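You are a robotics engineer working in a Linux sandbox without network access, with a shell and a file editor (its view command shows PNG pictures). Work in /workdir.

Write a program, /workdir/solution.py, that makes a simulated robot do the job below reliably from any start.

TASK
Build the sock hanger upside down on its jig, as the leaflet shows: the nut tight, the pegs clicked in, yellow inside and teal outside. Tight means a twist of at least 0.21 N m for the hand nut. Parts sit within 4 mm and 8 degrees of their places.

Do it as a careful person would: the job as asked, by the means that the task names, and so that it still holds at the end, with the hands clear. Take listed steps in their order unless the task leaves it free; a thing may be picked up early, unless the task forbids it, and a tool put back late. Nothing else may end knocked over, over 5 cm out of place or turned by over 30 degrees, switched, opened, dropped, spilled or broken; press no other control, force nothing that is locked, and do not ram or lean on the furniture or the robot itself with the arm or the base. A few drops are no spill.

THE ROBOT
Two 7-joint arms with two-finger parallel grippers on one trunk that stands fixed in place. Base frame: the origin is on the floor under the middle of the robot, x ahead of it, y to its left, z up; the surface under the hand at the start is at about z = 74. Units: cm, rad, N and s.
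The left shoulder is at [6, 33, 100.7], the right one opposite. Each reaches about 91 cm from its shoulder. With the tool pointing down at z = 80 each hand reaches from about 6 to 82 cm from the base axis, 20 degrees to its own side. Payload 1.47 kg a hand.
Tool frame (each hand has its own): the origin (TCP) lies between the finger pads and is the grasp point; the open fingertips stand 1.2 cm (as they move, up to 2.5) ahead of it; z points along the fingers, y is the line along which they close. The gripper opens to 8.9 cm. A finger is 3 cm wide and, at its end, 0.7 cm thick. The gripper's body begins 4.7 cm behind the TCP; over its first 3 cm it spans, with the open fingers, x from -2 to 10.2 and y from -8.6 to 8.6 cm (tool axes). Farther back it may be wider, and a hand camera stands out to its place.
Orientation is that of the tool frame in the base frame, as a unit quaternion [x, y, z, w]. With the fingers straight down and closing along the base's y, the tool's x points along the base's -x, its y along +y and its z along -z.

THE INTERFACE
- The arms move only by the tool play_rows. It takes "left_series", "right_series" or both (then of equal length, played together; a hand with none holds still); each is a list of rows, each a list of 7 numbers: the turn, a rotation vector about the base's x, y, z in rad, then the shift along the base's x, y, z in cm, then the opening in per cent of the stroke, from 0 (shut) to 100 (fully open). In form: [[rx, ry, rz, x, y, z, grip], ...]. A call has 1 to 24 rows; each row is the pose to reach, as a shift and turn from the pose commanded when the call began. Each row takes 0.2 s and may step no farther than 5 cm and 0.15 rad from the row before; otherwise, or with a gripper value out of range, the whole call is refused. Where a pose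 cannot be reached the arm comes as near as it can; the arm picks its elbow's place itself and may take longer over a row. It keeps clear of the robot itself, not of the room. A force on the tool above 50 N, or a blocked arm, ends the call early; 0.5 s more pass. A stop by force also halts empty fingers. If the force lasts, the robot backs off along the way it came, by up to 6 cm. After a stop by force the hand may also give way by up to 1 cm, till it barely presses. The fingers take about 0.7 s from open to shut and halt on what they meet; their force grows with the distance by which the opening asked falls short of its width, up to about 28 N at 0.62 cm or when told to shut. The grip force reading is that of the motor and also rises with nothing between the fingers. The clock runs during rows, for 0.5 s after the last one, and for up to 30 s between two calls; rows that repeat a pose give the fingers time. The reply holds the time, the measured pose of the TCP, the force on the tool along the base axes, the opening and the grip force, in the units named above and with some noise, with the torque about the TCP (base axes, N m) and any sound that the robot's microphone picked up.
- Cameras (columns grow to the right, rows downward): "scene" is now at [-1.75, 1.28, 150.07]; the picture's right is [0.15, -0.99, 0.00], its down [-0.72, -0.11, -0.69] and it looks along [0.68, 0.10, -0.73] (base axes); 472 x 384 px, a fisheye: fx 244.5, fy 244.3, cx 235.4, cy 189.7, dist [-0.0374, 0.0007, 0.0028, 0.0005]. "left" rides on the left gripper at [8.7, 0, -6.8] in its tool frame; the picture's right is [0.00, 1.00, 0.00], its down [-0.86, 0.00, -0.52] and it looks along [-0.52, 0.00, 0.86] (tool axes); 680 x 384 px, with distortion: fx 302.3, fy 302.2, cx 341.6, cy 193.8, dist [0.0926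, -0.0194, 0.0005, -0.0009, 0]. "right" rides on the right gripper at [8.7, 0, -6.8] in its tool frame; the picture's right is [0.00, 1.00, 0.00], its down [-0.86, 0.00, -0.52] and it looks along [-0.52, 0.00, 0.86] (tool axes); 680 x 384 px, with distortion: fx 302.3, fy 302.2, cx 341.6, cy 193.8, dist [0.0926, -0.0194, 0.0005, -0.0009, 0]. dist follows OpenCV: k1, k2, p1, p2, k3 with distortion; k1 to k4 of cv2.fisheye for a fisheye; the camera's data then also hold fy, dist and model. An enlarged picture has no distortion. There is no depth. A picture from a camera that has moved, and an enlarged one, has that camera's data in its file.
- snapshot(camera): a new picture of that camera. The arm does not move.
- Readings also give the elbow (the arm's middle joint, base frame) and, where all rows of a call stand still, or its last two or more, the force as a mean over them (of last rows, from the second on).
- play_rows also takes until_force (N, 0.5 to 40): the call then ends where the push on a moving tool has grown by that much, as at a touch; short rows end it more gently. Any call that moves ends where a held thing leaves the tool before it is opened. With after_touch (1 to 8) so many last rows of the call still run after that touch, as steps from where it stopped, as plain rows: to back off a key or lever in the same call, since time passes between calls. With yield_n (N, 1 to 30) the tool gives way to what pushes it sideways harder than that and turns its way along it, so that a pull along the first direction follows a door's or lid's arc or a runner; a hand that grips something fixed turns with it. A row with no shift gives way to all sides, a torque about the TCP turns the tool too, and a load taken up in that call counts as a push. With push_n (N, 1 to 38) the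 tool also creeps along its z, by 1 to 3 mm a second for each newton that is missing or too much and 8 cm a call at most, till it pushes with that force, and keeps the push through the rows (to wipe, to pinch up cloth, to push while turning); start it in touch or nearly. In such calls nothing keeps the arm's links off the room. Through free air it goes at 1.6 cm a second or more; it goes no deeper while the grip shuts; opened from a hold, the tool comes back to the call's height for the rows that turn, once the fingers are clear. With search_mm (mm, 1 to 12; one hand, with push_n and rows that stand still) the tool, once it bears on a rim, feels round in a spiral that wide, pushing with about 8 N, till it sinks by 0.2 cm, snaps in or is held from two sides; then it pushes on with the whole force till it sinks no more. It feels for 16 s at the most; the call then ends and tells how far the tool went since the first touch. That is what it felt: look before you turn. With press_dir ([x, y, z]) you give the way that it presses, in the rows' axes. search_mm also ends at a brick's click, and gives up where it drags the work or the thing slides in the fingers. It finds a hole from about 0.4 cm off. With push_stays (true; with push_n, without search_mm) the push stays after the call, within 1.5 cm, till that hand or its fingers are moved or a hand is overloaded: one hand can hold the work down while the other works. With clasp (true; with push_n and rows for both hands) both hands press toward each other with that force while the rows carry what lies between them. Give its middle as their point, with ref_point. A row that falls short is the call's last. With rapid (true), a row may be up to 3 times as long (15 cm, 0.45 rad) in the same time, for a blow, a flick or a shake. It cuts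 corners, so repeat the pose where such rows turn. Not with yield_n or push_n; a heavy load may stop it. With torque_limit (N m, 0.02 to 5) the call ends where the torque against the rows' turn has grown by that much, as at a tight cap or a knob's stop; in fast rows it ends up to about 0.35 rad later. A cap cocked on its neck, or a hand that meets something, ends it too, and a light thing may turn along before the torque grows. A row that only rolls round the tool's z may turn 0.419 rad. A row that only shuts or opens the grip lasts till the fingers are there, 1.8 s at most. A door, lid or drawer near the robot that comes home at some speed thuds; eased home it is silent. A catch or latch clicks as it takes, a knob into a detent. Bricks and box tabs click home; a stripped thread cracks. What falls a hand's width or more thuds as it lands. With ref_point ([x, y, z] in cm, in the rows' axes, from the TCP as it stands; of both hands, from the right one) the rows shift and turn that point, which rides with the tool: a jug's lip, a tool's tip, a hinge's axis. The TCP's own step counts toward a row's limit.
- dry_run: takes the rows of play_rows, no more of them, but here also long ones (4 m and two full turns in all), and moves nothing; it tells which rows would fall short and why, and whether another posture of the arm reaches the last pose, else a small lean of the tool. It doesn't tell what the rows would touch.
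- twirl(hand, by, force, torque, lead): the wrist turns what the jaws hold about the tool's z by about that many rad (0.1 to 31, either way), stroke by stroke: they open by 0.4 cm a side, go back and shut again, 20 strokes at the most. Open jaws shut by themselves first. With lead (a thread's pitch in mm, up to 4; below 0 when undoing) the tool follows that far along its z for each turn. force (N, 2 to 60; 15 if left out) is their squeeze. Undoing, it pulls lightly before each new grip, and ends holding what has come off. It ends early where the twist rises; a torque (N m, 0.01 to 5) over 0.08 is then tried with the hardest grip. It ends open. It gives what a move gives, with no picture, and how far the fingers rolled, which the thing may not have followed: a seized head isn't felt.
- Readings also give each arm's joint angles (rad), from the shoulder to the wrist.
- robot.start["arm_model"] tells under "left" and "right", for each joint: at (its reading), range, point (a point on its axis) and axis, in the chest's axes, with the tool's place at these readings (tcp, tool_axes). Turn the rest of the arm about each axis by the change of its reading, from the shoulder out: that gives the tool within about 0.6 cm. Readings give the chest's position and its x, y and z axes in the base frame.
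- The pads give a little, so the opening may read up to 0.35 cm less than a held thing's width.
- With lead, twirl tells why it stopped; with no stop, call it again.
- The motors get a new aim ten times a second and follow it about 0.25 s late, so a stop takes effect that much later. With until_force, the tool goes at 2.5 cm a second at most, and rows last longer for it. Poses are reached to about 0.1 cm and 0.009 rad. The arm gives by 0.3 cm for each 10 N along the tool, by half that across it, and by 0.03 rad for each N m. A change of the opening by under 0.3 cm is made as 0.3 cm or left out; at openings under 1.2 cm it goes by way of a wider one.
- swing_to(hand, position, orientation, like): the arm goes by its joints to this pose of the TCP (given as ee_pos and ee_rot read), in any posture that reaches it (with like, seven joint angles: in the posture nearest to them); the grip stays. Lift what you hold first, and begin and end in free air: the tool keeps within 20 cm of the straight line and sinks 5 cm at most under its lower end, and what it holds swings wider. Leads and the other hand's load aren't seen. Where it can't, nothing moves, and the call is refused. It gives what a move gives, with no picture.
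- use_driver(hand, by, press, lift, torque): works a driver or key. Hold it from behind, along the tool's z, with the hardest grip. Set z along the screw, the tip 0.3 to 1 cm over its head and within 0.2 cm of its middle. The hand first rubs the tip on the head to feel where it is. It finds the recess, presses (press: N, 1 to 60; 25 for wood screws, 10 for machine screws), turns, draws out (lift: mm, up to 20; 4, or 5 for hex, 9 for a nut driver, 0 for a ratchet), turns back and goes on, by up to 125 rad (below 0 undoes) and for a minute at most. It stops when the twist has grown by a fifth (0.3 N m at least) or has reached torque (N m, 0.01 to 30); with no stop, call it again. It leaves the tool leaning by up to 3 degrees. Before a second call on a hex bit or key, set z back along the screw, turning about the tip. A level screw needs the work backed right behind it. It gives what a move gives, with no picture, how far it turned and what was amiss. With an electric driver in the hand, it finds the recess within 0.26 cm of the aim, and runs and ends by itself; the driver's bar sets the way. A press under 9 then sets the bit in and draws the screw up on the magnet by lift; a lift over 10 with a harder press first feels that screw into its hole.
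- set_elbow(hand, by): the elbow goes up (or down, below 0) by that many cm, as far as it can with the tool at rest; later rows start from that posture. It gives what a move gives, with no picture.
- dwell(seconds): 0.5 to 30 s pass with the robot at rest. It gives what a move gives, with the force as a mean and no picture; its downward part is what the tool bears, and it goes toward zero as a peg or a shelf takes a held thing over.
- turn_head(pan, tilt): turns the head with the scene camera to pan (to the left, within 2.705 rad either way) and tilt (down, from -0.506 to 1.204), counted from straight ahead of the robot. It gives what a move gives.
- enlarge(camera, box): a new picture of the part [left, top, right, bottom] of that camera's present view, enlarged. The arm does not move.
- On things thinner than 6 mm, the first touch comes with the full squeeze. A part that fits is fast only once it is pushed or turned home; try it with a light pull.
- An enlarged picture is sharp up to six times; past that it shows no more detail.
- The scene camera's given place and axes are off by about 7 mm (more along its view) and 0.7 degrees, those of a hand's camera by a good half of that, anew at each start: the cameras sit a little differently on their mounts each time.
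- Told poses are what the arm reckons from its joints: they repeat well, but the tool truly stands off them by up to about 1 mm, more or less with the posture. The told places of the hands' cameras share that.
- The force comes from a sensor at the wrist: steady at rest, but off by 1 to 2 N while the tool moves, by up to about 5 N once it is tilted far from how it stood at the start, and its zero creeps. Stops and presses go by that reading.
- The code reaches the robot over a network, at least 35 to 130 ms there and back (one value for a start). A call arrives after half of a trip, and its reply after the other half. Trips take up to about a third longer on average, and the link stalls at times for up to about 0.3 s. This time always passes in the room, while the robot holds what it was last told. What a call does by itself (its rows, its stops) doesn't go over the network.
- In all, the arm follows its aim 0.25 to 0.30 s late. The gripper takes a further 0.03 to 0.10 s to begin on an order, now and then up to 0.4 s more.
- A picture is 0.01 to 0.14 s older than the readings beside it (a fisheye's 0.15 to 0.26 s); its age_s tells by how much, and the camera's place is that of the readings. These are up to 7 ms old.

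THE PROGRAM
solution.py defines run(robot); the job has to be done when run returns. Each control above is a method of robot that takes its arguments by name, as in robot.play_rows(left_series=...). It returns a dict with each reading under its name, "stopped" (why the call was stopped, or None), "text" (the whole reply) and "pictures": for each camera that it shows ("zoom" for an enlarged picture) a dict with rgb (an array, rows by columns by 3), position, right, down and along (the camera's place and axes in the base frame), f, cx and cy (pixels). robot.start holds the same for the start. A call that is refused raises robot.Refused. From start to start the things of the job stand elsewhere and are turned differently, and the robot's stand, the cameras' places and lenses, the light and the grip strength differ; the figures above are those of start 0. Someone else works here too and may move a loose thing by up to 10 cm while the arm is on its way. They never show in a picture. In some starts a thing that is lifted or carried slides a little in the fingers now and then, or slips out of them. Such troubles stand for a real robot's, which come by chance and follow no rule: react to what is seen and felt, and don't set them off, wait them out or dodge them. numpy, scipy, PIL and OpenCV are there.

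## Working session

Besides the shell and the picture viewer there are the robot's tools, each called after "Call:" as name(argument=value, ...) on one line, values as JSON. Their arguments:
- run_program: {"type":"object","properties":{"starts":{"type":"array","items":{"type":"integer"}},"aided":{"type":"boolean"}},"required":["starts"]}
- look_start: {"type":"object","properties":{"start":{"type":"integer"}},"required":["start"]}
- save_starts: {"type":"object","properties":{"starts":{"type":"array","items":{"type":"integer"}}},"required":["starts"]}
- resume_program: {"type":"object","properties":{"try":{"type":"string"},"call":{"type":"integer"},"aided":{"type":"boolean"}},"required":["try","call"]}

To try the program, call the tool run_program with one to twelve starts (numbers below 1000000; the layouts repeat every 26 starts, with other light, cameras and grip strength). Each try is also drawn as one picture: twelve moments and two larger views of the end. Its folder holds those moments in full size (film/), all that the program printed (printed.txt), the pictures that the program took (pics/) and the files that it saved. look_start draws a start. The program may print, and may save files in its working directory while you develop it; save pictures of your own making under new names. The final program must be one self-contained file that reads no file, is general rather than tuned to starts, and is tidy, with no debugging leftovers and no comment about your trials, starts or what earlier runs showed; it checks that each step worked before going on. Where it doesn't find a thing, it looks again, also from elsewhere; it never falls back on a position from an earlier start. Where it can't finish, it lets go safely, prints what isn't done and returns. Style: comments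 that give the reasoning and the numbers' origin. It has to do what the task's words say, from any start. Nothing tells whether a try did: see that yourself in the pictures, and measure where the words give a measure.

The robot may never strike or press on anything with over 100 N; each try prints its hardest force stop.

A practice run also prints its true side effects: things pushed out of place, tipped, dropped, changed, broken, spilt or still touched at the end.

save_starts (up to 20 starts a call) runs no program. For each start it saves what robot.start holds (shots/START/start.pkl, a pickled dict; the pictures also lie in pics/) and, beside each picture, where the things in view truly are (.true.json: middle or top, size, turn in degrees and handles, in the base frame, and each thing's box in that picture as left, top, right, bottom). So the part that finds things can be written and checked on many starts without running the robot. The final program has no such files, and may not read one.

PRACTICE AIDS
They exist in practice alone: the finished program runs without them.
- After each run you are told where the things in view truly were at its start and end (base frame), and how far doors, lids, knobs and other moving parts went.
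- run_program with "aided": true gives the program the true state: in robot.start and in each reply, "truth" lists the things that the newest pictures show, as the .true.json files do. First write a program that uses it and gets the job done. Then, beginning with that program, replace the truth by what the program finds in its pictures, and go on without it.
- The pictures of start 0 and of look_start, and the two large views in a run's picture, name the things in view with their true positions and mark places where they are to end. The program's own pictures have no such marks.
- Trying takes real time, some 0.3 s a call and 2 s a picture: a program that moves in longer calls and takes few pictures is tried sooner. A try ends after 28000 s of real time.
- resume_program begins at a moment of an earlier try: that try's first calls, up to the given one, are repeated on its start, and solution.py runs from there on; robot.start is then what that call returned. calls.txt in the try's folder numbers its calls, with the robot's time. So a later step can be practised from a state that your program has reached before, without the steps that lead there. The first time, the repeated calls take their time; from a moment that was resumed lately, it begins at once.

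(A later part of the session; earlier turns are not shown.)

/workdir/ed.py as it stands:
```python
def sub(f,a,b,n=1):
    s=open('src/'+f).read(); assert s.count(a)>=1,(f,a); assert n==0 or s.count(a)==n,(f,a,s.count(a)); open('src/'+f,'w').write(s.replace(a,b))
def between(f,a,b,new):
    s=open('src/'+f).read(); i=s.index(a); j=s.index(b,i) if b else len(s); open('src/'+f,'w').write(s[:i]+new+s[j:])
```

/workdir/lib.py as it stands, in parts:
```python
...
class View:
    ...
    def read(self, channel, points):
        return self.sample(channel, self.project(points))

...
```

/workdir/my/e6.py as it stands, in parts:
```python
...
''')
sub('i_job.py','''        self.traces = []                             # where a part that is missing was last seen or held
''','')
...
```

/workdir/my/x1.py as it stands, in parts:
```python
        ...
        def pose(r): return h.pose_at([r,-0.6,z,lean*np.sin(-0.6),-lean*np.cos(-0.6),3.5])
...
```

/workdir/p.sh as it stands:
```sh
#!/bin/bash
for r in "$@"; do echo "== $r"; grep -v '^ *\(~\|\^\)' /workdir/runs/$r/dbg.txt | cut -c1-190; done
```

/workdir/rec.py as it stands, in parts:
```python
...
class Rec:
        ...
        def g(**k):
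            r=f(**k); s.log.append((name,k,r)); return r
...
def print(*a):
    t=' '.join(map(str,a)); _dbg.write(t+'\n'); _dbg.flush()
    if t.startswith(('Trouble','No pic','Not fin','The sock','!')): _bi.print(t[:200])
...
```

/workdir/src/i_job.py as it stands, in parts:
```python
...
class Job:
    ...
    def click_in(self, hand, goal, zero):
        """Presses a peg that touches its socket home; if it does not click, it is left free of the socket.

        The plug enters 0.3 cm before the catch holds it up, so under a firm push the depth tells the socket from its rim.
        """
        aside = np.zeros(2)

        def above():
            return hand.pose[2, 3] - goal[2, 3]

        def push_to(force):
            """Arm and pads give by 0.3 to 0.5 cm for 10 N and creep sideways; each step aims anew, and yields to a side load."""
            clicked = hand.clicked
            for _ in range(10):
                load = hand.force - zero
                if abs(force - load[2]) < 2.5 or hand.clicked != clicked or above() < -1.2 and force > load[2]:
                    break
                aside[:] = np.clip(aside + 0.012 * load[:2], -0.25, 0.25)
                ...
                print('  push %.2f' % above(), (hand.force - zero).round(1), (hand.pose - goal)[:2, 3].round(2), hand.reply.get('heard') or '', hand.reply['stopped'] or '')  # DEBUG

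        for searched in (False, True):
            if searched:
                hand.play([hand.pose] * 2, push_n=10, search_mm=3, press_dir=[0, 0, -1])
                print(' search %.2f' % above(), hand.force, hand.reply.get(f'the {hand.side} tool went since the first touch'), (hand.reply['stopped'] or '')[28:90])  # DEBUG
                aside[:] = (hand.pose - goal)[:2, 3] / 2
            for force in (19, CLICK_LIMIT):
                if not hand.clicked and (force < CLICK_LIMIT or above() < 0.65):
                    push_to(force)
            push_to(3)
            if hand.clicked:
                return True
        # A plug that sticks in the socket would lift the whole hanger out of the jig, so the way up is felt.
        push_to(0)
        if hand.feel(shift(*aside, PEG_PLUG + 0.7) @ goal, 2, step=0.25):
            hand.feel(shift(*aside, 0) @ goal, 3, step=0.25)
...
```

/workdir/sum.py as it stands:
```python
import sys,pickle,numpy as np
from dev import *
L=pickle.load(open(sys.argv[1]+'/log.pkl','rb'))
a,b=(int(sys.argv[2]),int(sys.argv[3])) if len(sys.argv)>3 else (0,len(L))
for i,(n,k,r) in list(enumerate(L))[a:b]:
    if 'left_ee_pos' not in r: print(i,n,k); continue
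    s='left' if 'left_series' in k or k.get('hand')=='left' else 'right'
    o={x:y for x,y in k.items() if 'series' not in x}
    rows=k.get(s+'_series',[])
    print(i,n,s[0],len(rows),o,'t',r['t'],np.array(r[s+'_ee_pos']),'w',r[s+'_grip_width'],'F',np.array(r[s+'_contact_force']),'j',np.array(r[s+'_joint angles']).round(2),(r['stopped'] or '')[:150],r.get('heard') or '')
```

```bash
cd /workdir && python3 sum.py runs/026_start116 | grep -n -i 'force of\|50 N\|above' | cut -c1-330; ./p.sh 026_start116 | grep -n -B12 -A8 'N ' | cut -c1-200 | head -80
```

```text
352:351 play_rows r 4 {} t 643.2 [ 46.41 -15.29  89.35] w 1.19 F [ 0.  -0.5  0.6] j [ 0.2   0.    0.21  2.26  0.02  0.89 -1.21] stopped in row 3 (right hand): the force on the tool passed its limit at 50 N (the readings are from after the stop); the commanded pose is now the me 
155- hold2 [-0.28  0.    0.01] [-0.    -0.007  0.001] [0.82]
156- socket [ 0.  0. -0.] [1. 1.]
157- aim [-0.1   0.17  0.18] [ 0.011 -0.001  0.012] hub [45.94 -0.97] 32.2 sag 0.18
158- down 0.60 [ 0.2 -0.4  0.5] None
159-  push 0.60 [-2.9 -1.4 12.4] [0.13 0.03]  
160-  push 0.60 [-0.9 -0.  16. ] [0.13 0.07]  
161-  push 0.60 [ 1.4  0.5 17.8] [0.12 0.03]  
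162-  push 0.60 [ 1.9  0.3 23.6] [0.12 0.05]  
163-  push 0.59 [ 0.3  0.2 31.7] [0.16 0.07]  
164-  push 0.59 [ 0.1 -0.4 37.8] [0.12 0.07]  
165-  push 0.47 [ 0.7 -0.3 40.2] [ 0.14 -0.03]  
166-  push 0.39 [ 2.2 -0.9 40.2] [ 0.09 -0.06]  
167:  push -0.23 [ 0.  -0.3  0.9] [-0.15 -0.1 ]  stopped in row 3 (right hand): the force on the tool passed its limit at 50 N (the readings are from after the stop); the commanded pose is now t
168-  push -0.23 [-2.9 -1.8 12.3] [ 0.22 -0.02]  
169-  push -0.24 [-1.4 -2.3 17.9] [ 0.17 -0.02]  
170-  push -0.25 [-0.7 -1.6 23.5] [ 0.15 -0.04]  
171-  push -0.25 [-0.6 -1.1 30.6] [0.2 0. ]  
172-  push -0.20 [ 3.9  1.2 13.4] [-0.2  -0.11]  
173-  push -0.23 [1.9 1.5 7. ] [-0.31 -0.16]  
174-  push -0.21 [-0.9  0.4  5.6] [-0.19 -0.17]  
175-  push -0.24 [-1.  -0.5  4.2] [ 0.04 -0.14]  
```

```bash
cd /workdir && ./p.sh 026_start116 | sed -n '150,190p'; python3 sum.py runs/026_start116 335 372 | cut -c1-210; ./p.sh 026_start116 | grep -c snap;  ./p.sh 026_start116 | grep -B1 snap | grep -v snap | grep push | cut -c1-60
```

```text
 after True [45.96 -0.98] 31.9 sag -0.01 swing [-0.8 -0.5  1.6  1.1  0.5 -0.6]
 inspect True [] 31.8 [-0.8 -0.3  1.7  1.3  0.3 -0.7]
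@ 331 teal peg cpu 48
pick teal peg right [ 48.28 -19.79  78.35] -97.5 lean 0.00 open 2.9 cost 0.0 seat 4 t 616.5
 hold [-0.15  0.   -0.07] [-0.002 -0.033  0.001] [0.8] True 1.19
 hold2 [-0.28  0.    0.01] [-0.    -0.007  0.001] [0.82]
 socket [ 0.  0. -0.] [1. 1.]
 aim [-0.1   0.17  0.18] [ 0.011 -0.001  0.012] hub [45.94 -0.97] 32.2 sag 0.18
 down 0.60 [ 0.2 -0.4  0.5] None
  push 0.60 [-2.9 -1.4 12.4] [0.13 0.03]  
  push 0.60 [-0.9 -0.  16. ] [0.13 0.07]  
  push 0.60 [ 1.4  0.5 17.8] [0.12 0.03]  
  push 0.60 [ 1.9  0.3 23.6] [0.12 0.05]  
  push 0.59 [ 0.3  0.2 31.7] [0.16 0.07]  
  push 0.59 [ 0.1 -0.4 37.8] [0.12 0.07]  
  push 0.47 [ 0.7 -0.3 40.2] [ 0.14 -0.03]  
  push 0.39 [ 2.2 -0.9 40.2] [ 0.09 -0.06]  
  push -0.23 [ 0.  -0.3  0.9] [-0.15 -0.1 ]  stopped in row 3 (right hand): the force on the tool passed its limit at 50 N (the readings are from after the stop); the commanded pose is now t
  push -0.23 [-2.9 -1.8 12.3] [ 0.22 -0.02]  
  push -0.24 [-1.4 -2.3 17.9] [ 0.17 -0.02]  
  push -0.25 [-0.7 -1.6 23.5] [ 0.15 -0.04]  
  push -0.25 [-0.6 -1.1 30.6] [0.2 0. ]  
  push -0.20 [ 3.9  1.2 13.4] [-0.2  -0.11]  
  push -0.23 [1.9 1.5 7. ] [-0.31 -0.16]  
  push -0.21 [-0.9  0.4  5.6] [-0.19 -0.17]  
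  push -0.24 [-1.  -0.5  4.2] [ 0.04 -0.14]  
 search -0.64 [0.15 0.37 7.7 ] [0.07, -0.48, -0.4] 
  push -0.69 [-0.2 -5.1 15.5] [ 0.23 -0.41]  
  push -0.72 [ 1.1 -5.4 17. ] [ 0.17 -0.27]  
  push -1.11 [ 2.2 -6.1 17.6] [ 0.15 -0.24] snap 
  push -1.11 [ 2.4 -3.3  6.1] [-0.21 -0.25]  
  push -1.12 [-2.  -3.9  6.6] [-0.12 -0.23]  
  push -1.11 [-1.2 -2.1  2.9] [ 0.07 -0.22]  
 after True [45.98 -1.07] 32.7 sag -0.05 swing [-0.3  0.1  2.1  2.8 -0.1 -0.3]
@ 369 teal peg cpu 49
pick teal peg right [ 47.1  -28.85  78.35] -97.8 lean 0.00 open 2.9 cost 0.0 seat 5 t 686.4
 hold [-0.12 -0.    0.01] [-0.    -0.017  0.   ] [0.97] True 1.19
 hold2 [-0.13 -0.    0.01] [-0.    -0.006  0.   ] [1.]
 socket [ 0.01  0.02 -0.  ] [1.   0.89]
 aim [0.18 0.62 0.11] [0.003 0.008 0.042] hub [45.93 -1.02] 34.1 sag 0.06
 down 0.51 [ 0.8 -0.6 -0.1] None
335 play_rows r 2 {} t 620.9 [ 48.28 -19.71  81.81] w 1.19 F [ 0.3 -0.3  0. ] j [ 0.15  0.16  0.15  2.33 -0.04  0.66 -1.11]  
336 play_rows r 2 {'until_force': 8} t 622.0 [ 48.26 -19.79  82.84] w 1.19 F [ 0.2 -0.4 -0.3] j [ 0.15  0.13  0.15  2.33 -0.03  0.69 -1.12]  
337 play_rows r 2 {'until_force': 8} t 623.0 [ 48.32 -19.79  83.85] w 1.19 F [0.3 0.4 0. ] j [ 0.15  0.11  0.16  2.31 -0.04  0.72 -1.11]  
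338 play_rows r 5 {} t 624.8 [ 46.53 -15.42  95.59] w 1.19 F [ 0.3 -0.1 -0.3] j [ 0.2  -0.09  0.2   2.17  0.02  1.05 -1.22]  
339 play_rows r 6 {'until_force': 8} t 627.0 [ 46.66 -15.36  92.6 ] w 1.19 F [-0.2  0.1 -0.4] j [ 0.2  -0.04  0.21  2.21  0.01  0.98 -1.2 ]  
340 snapshot {'camera': 'right'}
341 play_rows r 2 {} t 628.5 [ 46.57 -15.18  90.84] w 1.19 F [ 0.  -0.2 -0.3] j [ 0.2  -0.02  0.21  2.24  0.01  0.92 -1.22]  
342 play_rows r 6 {'until_force': 3} t 630.2 [ 46.52 -15.2   90.18] w 1.19 F [ 0.2 -0.4  0.5] j [ 0.2  -0.01  0.21  2.25  0.01  0.9  -1.22] stopped in row 5 (right hand): the force on the tool changed by as muc
343 play_rows r 4 {} t 631.7 [ 46.69 -15.16  90.18] w 1.19 F [-3.  -1.5 12.1] j [ 0.2  -0.01  0.21  2.25  0.02  0.89 -1.22]  
344 play_rows r 4 {} t 633.1 [ 46.69 -15.12  90.18] w 1.19 F [-0.8 -0.3 15.7] j [ 0.2  -0.01  0.21  2.25  0.01  0.89 -1.21]  
345 play_rows r 4 {} t 634.6 [ 46.68 -15.16  90.18] w 1.19 F [ 1.3  0.3 17.5] j [ 0.2  -0.01  0.21  2.26  0.02  0.89 -1.21]  
346 play_rows r 4 {} t 636.1 [ 46.68 -15.14  90.18] w 1.19 F [ 1.8  0.1 23.4] j [ 0.2  -0.01  0.21  2.25  0.01  0.89 -1.22]  
347 play_rows r 4 {} t 637.6 [ 46.72 -15.12  90.17] w 1.19 F [ 0.3  0.  31.5] j [ 0.2  -0.    0.21  2.24  0.01  0.9  -1.22]  
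348 play_rows r 4 {} t 639.0 [ 46.68 -15.12  90.17] w 1.19 F [ 0.1 -0.6 37.5] j [ 0.2  -0.01  0.21  2.25  0.01  0.89 -1.21]  
349 play_rows r 4 {} t 640.5 [ 46.7  -15.22  90.05] w 1.19 F [ 0.7 -0.6 39.8] j [ 0.2  -0.    0.21  2.25  0.01  0.89 -1.22]  
350 play_rows r 4 {} t 642.0 [ 46.65 -15.25  89.97] w 1.19 F [ 2.3 -1.1 39.9] j [ 0.2  -0.01  0.21  2.26  0.    0.88 -1.21]  
351 play_rows r 4 {} t 643.2 [ 46.41 -15.29  89.35] w 1.19 F [ 0.  -0.5  0.6] j [ 0.2   0.    0.21  2.26  0.02  0.89 -1.21] stopped in row 3 (right hand): the force on the tool passed its limit at 50 N (the rea
352 play_rows r 4 {} t 644.7 [ 46.78 -15.21  89.35] w 1.19 F [-2.8 -2.1 12.1] j [ 0.2   0.01  0.21  2.26  0.01  0.87 -1.22]  
353 play_rows r 4 {} t 646.2 [ 46.73 -15.21  89.34] w 1.19 F [-1.2 -2.5 17.6] j [ 0.2   0.    0.21  2.26  0.01  0.86 -1.21]  
354 play_rows r 4 {} t 647.6 [ 46.71 -15.23  89.33] w 1.19 F [-0.7 -1.8 23.2] j [ 0.2   0.    0.21  2.27  0.01  0.86 -1.21]  
355 play_rows r 4 {} t 649.1 [ 46.76 -15.19  89.33] w 1.19 F [-0.5 -1.2 30.2] j [ 0.2   0.01  0.21  2.26  0.    0.87 -1.22]  
356 play_rows r 4 {} t 650.6 [ 46.36 -15.3   89.38] w 1.19 F [ 3.8  1.  13. ] j [ 0.2  -0.    0.21  2.27  0.01  0.87 -1.21]  
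357 play_rows r 4 {} t 652.1 [ 46.25 -15.35  89.35] w 1.19 F [1.8 1.3 6.5] j [ 0.2   0.    0.21  2.26  0.02  0.89 -1.22]  
358 play_rows r 4 {} t 653.6 [ 46.37 -15.36  89.37] w 1.19 F [-0.7  0.3  5.2] j [ 0.2   0.01  0.21  2.26  0.    0.89 -1.22]  
359 play_rows r 4 {} t 655.0 [ 46.6  -15.33  89.34] w 1.19 F [-0.9 -0.7  3.9] j [ 0.2   0.01  0.21  2.26  0.    0.88 -1.21]  
360 play_rows r 2 {'push_n': 10, 'search_mm': 3, 'press_dir': [0, 0, -1]} t 672.1 [ 46.68 -15.81  88.94] w 1.19 F [ 1.6 -0.8  6.9] j [ 0.19 -0.01  0.2   2.29  0.02  0.83 -1.24]  
361 play_rows r 4 {} t 673.6 [ 46.79 -15.6   88.89] w 1.19 F [-0.2 -5.5 15.3] j [ 0.2   0.01  0.21  2.26 -0.01  0.86 -1.2 ]  
362 play_rows r 4 {} t 675.0 [ 46.73 -15.46  88.86] w 1.19 F [ 1.2 -5.6 16.8] j [ 0.2   0.01  0.21  2.26  0.    0.86 -1.21]  
363 play_rows r 4 {} t 676.5 [ 46.71 -15.43  88.47] w 1.19 F [ 2.1 -6.2 17.4] j [ 0.2   0.02  0.21  2.27  0.    0.84 -1.21]  snap
364 play_rows r 4 {} t 678.0 [ 46.35 -15.44  88.47] w 1.19 F [ 2.  -3.6  5.9] j [ 0.2   0.01  0.21  2.28  0.01  0.86 -1.22]  
365 play_rows r 4 {} t 679.5 [ 46.44 -15.42  88.46] w 1.19 F [-2.  -4.   6.3] j [ 0.2   0.02  0.21  2.27  0.01  0.86 -1.22]  
366 play_rows r 4 {} t 681.0 [ 46.63 -15.41  88.47] w 1.19 F [-1.1 -2.2  2.5] j [ 0.2   0.02  0.21  2.27  0.    0.86 -1.22]  
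367 play_rows r 2 {} t 682.2 [ 46.6  -15.31  88.35] w 2.41 F [ 0.2 -0.3  0.1] j [ 0.2   0.02  0.21  2.28  0.01  0.84 -1.22]  
368 play_rows r 5 {} t 683.9 [ 46.59 -15.34  94.41] w 2.41 F [ 0.5 -0.2  0. ] j [ 0.2  -0.07  0.2   2.19  0.03  1.01 -1.23]  
369 snapshot {'camera': 'right'}
370 play_rows r 7 {} t 686.4 [ 47.09 -28.68  86.26] w 2.87 F [ 0.2 -0.4  0. ] j [ 0.06 -0.03  0.05  2.4   0.    0.77 -1.33]  
371 snapshot {'camera': 'right'}
12
  push 0.37 [-2.4 -1.2 13. ] [ 0.08 -0.01]  
  push 0.50 [-0.8 -1.6 22.8] [0.02 0.04]  
  push 0.23 [-2.2 -2.1 17. ] [0.01 0.05]  
  push 0.30 [-1.6 -2.1 12.4] [0.05 0.04]  
  push 0.35 [-2.3 -0.6 11.4] [-0.    0.05]  
  push 0.40 [-2.3 -3.4 11.5] [0.06 0.01]  
  push -0.72 [ 1.1 -5.4 17. ] [ 0.17 -0.27]  
  push 0.17 [-1.6 -0.8 16.6] [0.02 0.04]  
  push 0.30 [ 1.3  1.1 24.5] [0.01 0.01]  
  push 0.37 [-3.6 -4.4 15.2] [0.07 0.03]  
  push 0.29 [-1.  -0.5 15.6] [-0.01  0.05]  
  push 0.23 [-0.2  5.3 21.8] [0.07 0.38]  
```

```bash
cd /workdir && cat > my/pegstat.py <<'E'
import re,glob,sys,numpy as np
np.set_printoptions(precision=2,suppress=True,linewidth=170)
def nums(s): return [float(x) for x in re.findall(r'-?\d+\.\d*',s)]
rows=[]
for f in sorted(sum([glob.glob(f'/workdir/runs/{p}*/') for p in sys.argv[1:]],[])):
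    import os
    t=open(f+('dbg.txt' if os.path.exists(f+'dbg.txt') else 'printed.txt')).read()
    for blk in t.split('\npick ')[1:]:
        if ' peg ' not in blk[:14] or 'seat None' in blk.split('\n')[0]: continue
        ls=blk.split('\n'); g=lambda k:[l for l in ls if l.startswith(k)]
        if not g(' aim') or not g('  push'): continue
        sag=nums(g(' aim')[-1].split('sag')[1])[0]; lean=nums(ls[0].split('lean')[1])[0]
        P=g('  push'); si=[i for i,l in enumerate(P) if 'snap' in l]
        down=nums(g(' down')[0])[0]; first=nums(P[0]); end=nums(P[-1])
        pre=nums(P[si[0]-1]) if si and si[0]>0 else [np.nan]*6
        h=nums(g(' hold ')[-1]); h2=nums(g(' hold2')[-1]) if g(' hold2') else h
        rows.append([sag,lean,down,first[0],pre[0],pre[3],end[0],len(g(' search')),max(nums(l)[3] for l in P),h[0],h[2],h[4],h2[0],end[4],end[5]])
        if g(' search') or rows[-1][8]>30: print(f[-14:],ls[0][:30],np.array(rows[-1]))
R=np.array(rows); print(len(R),'cols sag lean down first pre preF end search maxF hx hz hrot h2x ex ey')
ok=(R[:,7]==0)&(R[:,8]<30)
print('mean',np.nanmean(R[ok],0)); print('std ',np.nanstd(R[ok],0))
print('corr end~sag',np.polyfit(R[ok,0],R[ok,6],1),'first~sag',np.polyfit(R[ok,0],R[ok,3],1))
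print('first pct',np.percentile(R[ok,3],[0,5,50,95,100]),'down',np.percentile(R[ok,2],[0,5,50,95,100]))
E
python3 my/pegstat.py 022 023 026
```

```text
ns/022_start1/ yellow peg right [ 37.52 -21.4 [-0.13  0.    0.81  0.79  0.48 15.    0.09  1.   15.   -0.07  0.08 -0.01 -0.04  0.03 -0.06]
ns/022_start1/ yellow peg right [ 33.35 -20.9 [-0.05  0.    0.69  0.68  0.17 23.5  -0.23  1.   24.2  -0.15 -0.1  -0.   -0.22 -0.04  0.02]
ns/022_start1/ yellow peg right [ 32.82 -25.4 [-0.01  0.    0.79  0.74  0.33 22.7  -0.06  1.   22.7  -0.13 -0.11  0.01 -0.15  0.02 -0.1 ]
ns/022_start1/ teal peg right [ 40.6  -30.94  [-0.06  0.    0.74  0.69  0.37 22.7  -0.05  1.   22.7  -0.07  0.04 -0.02 -0.1  -0.06 -0.06]
s/023_start18/ yellow peg right [ 57.14 -17.7 [-0.01  0.45  0.79  0.77  0.23 16.9  -0.14  1.   17.4  -0.09 -0.06 -0.01 -0.15  0.03 -0.06]
s/023_start18/ yellow peg right [ 55.34 -21.8 [-0.02  0.45  2.59  2.58   nan   nan  2.42  1.   17.8  -0.02  0.05 -0.01  0.   -0.1   0.18]
/026_start109/ teal peg right [ 59.72 -31.35  [ 0.01  0.45  0.78  0.77  0.21 20.6  -0.16  1.   20.9  -0.06 -0.02 -0.01 -0.08  0.19 -0.13]
/026_start109/ teal peg right [ 56.2  -39.54  [-0.03  0.    0.71  0.71  0.71  5.4  -0.18  1.   16.8  -0.08 -0.03 -0.01 -0.12  0.02 -0.25]
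/026_start116/ teal peg right [ 48.28 -19.79  [ 0.18  0.    0.6   0.6  -0.72 17.   -1.11  1.   40.2  -0.15 -0.07 -0.03 -0.28  0.07 -0.22]
/026_start116/ teal peg right [ 44.15 -19.3   [-0.01  0.15  0.74  0.74  0.23 21.8  -0.2   1.   22.2   0.03 -0.02 -0.01 -0.   -0.07  0.1 ]
56 cols sag lean down first pre preF end search maxF hx hz hrot h2x ex ey
mean [ 0.01  0.07  0.68  0.57  0.32 17.7  -0.08  0.   17.94 -0.07  0.04 -0.02 -0.07 -0.07 -0.08]
std  [0.06 0.16 0.1  0.1  0.09 4.4  0.09 0.   4.47 0.07 0.05 0.01 0.07 0.1  0.09]
corr end~sag [-0.67 -0.07] first~sag [-0.31  0.57]
first pct [0.34 0.43 0.56 0.72 0.76] down [0.51 0.53 0.68 0.85 0.91]
```

```bash
cd /workdir && python3 - <<'E'
from ed import *
sub('i_job.py','''        The plug enters 0.3 cm before the catch holds it up, so under a firm push the depth tells the socket from its rim.
        """
        aside = np.zeros(2)

        def above():
            return hand.pose[2, 3] - goal[2, 3]
''','''        Under a firm push the plug sinks 0.2 to 0.4 cm before the catch holds it up, and on the socket's rim it does not
        sink at all; only a plug that has entered gets the full push.
        """
        aside = np.zeros(2)

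        def above():
            return hand.pose[2, 3] - goal[2, 3]

        entered = max(above() - 0.12, 0.47)
''')
sub('i_job.py','above() < 0.65):','above() < entered):')
E
./build.sh rec.py
```

```text
(no output)
```

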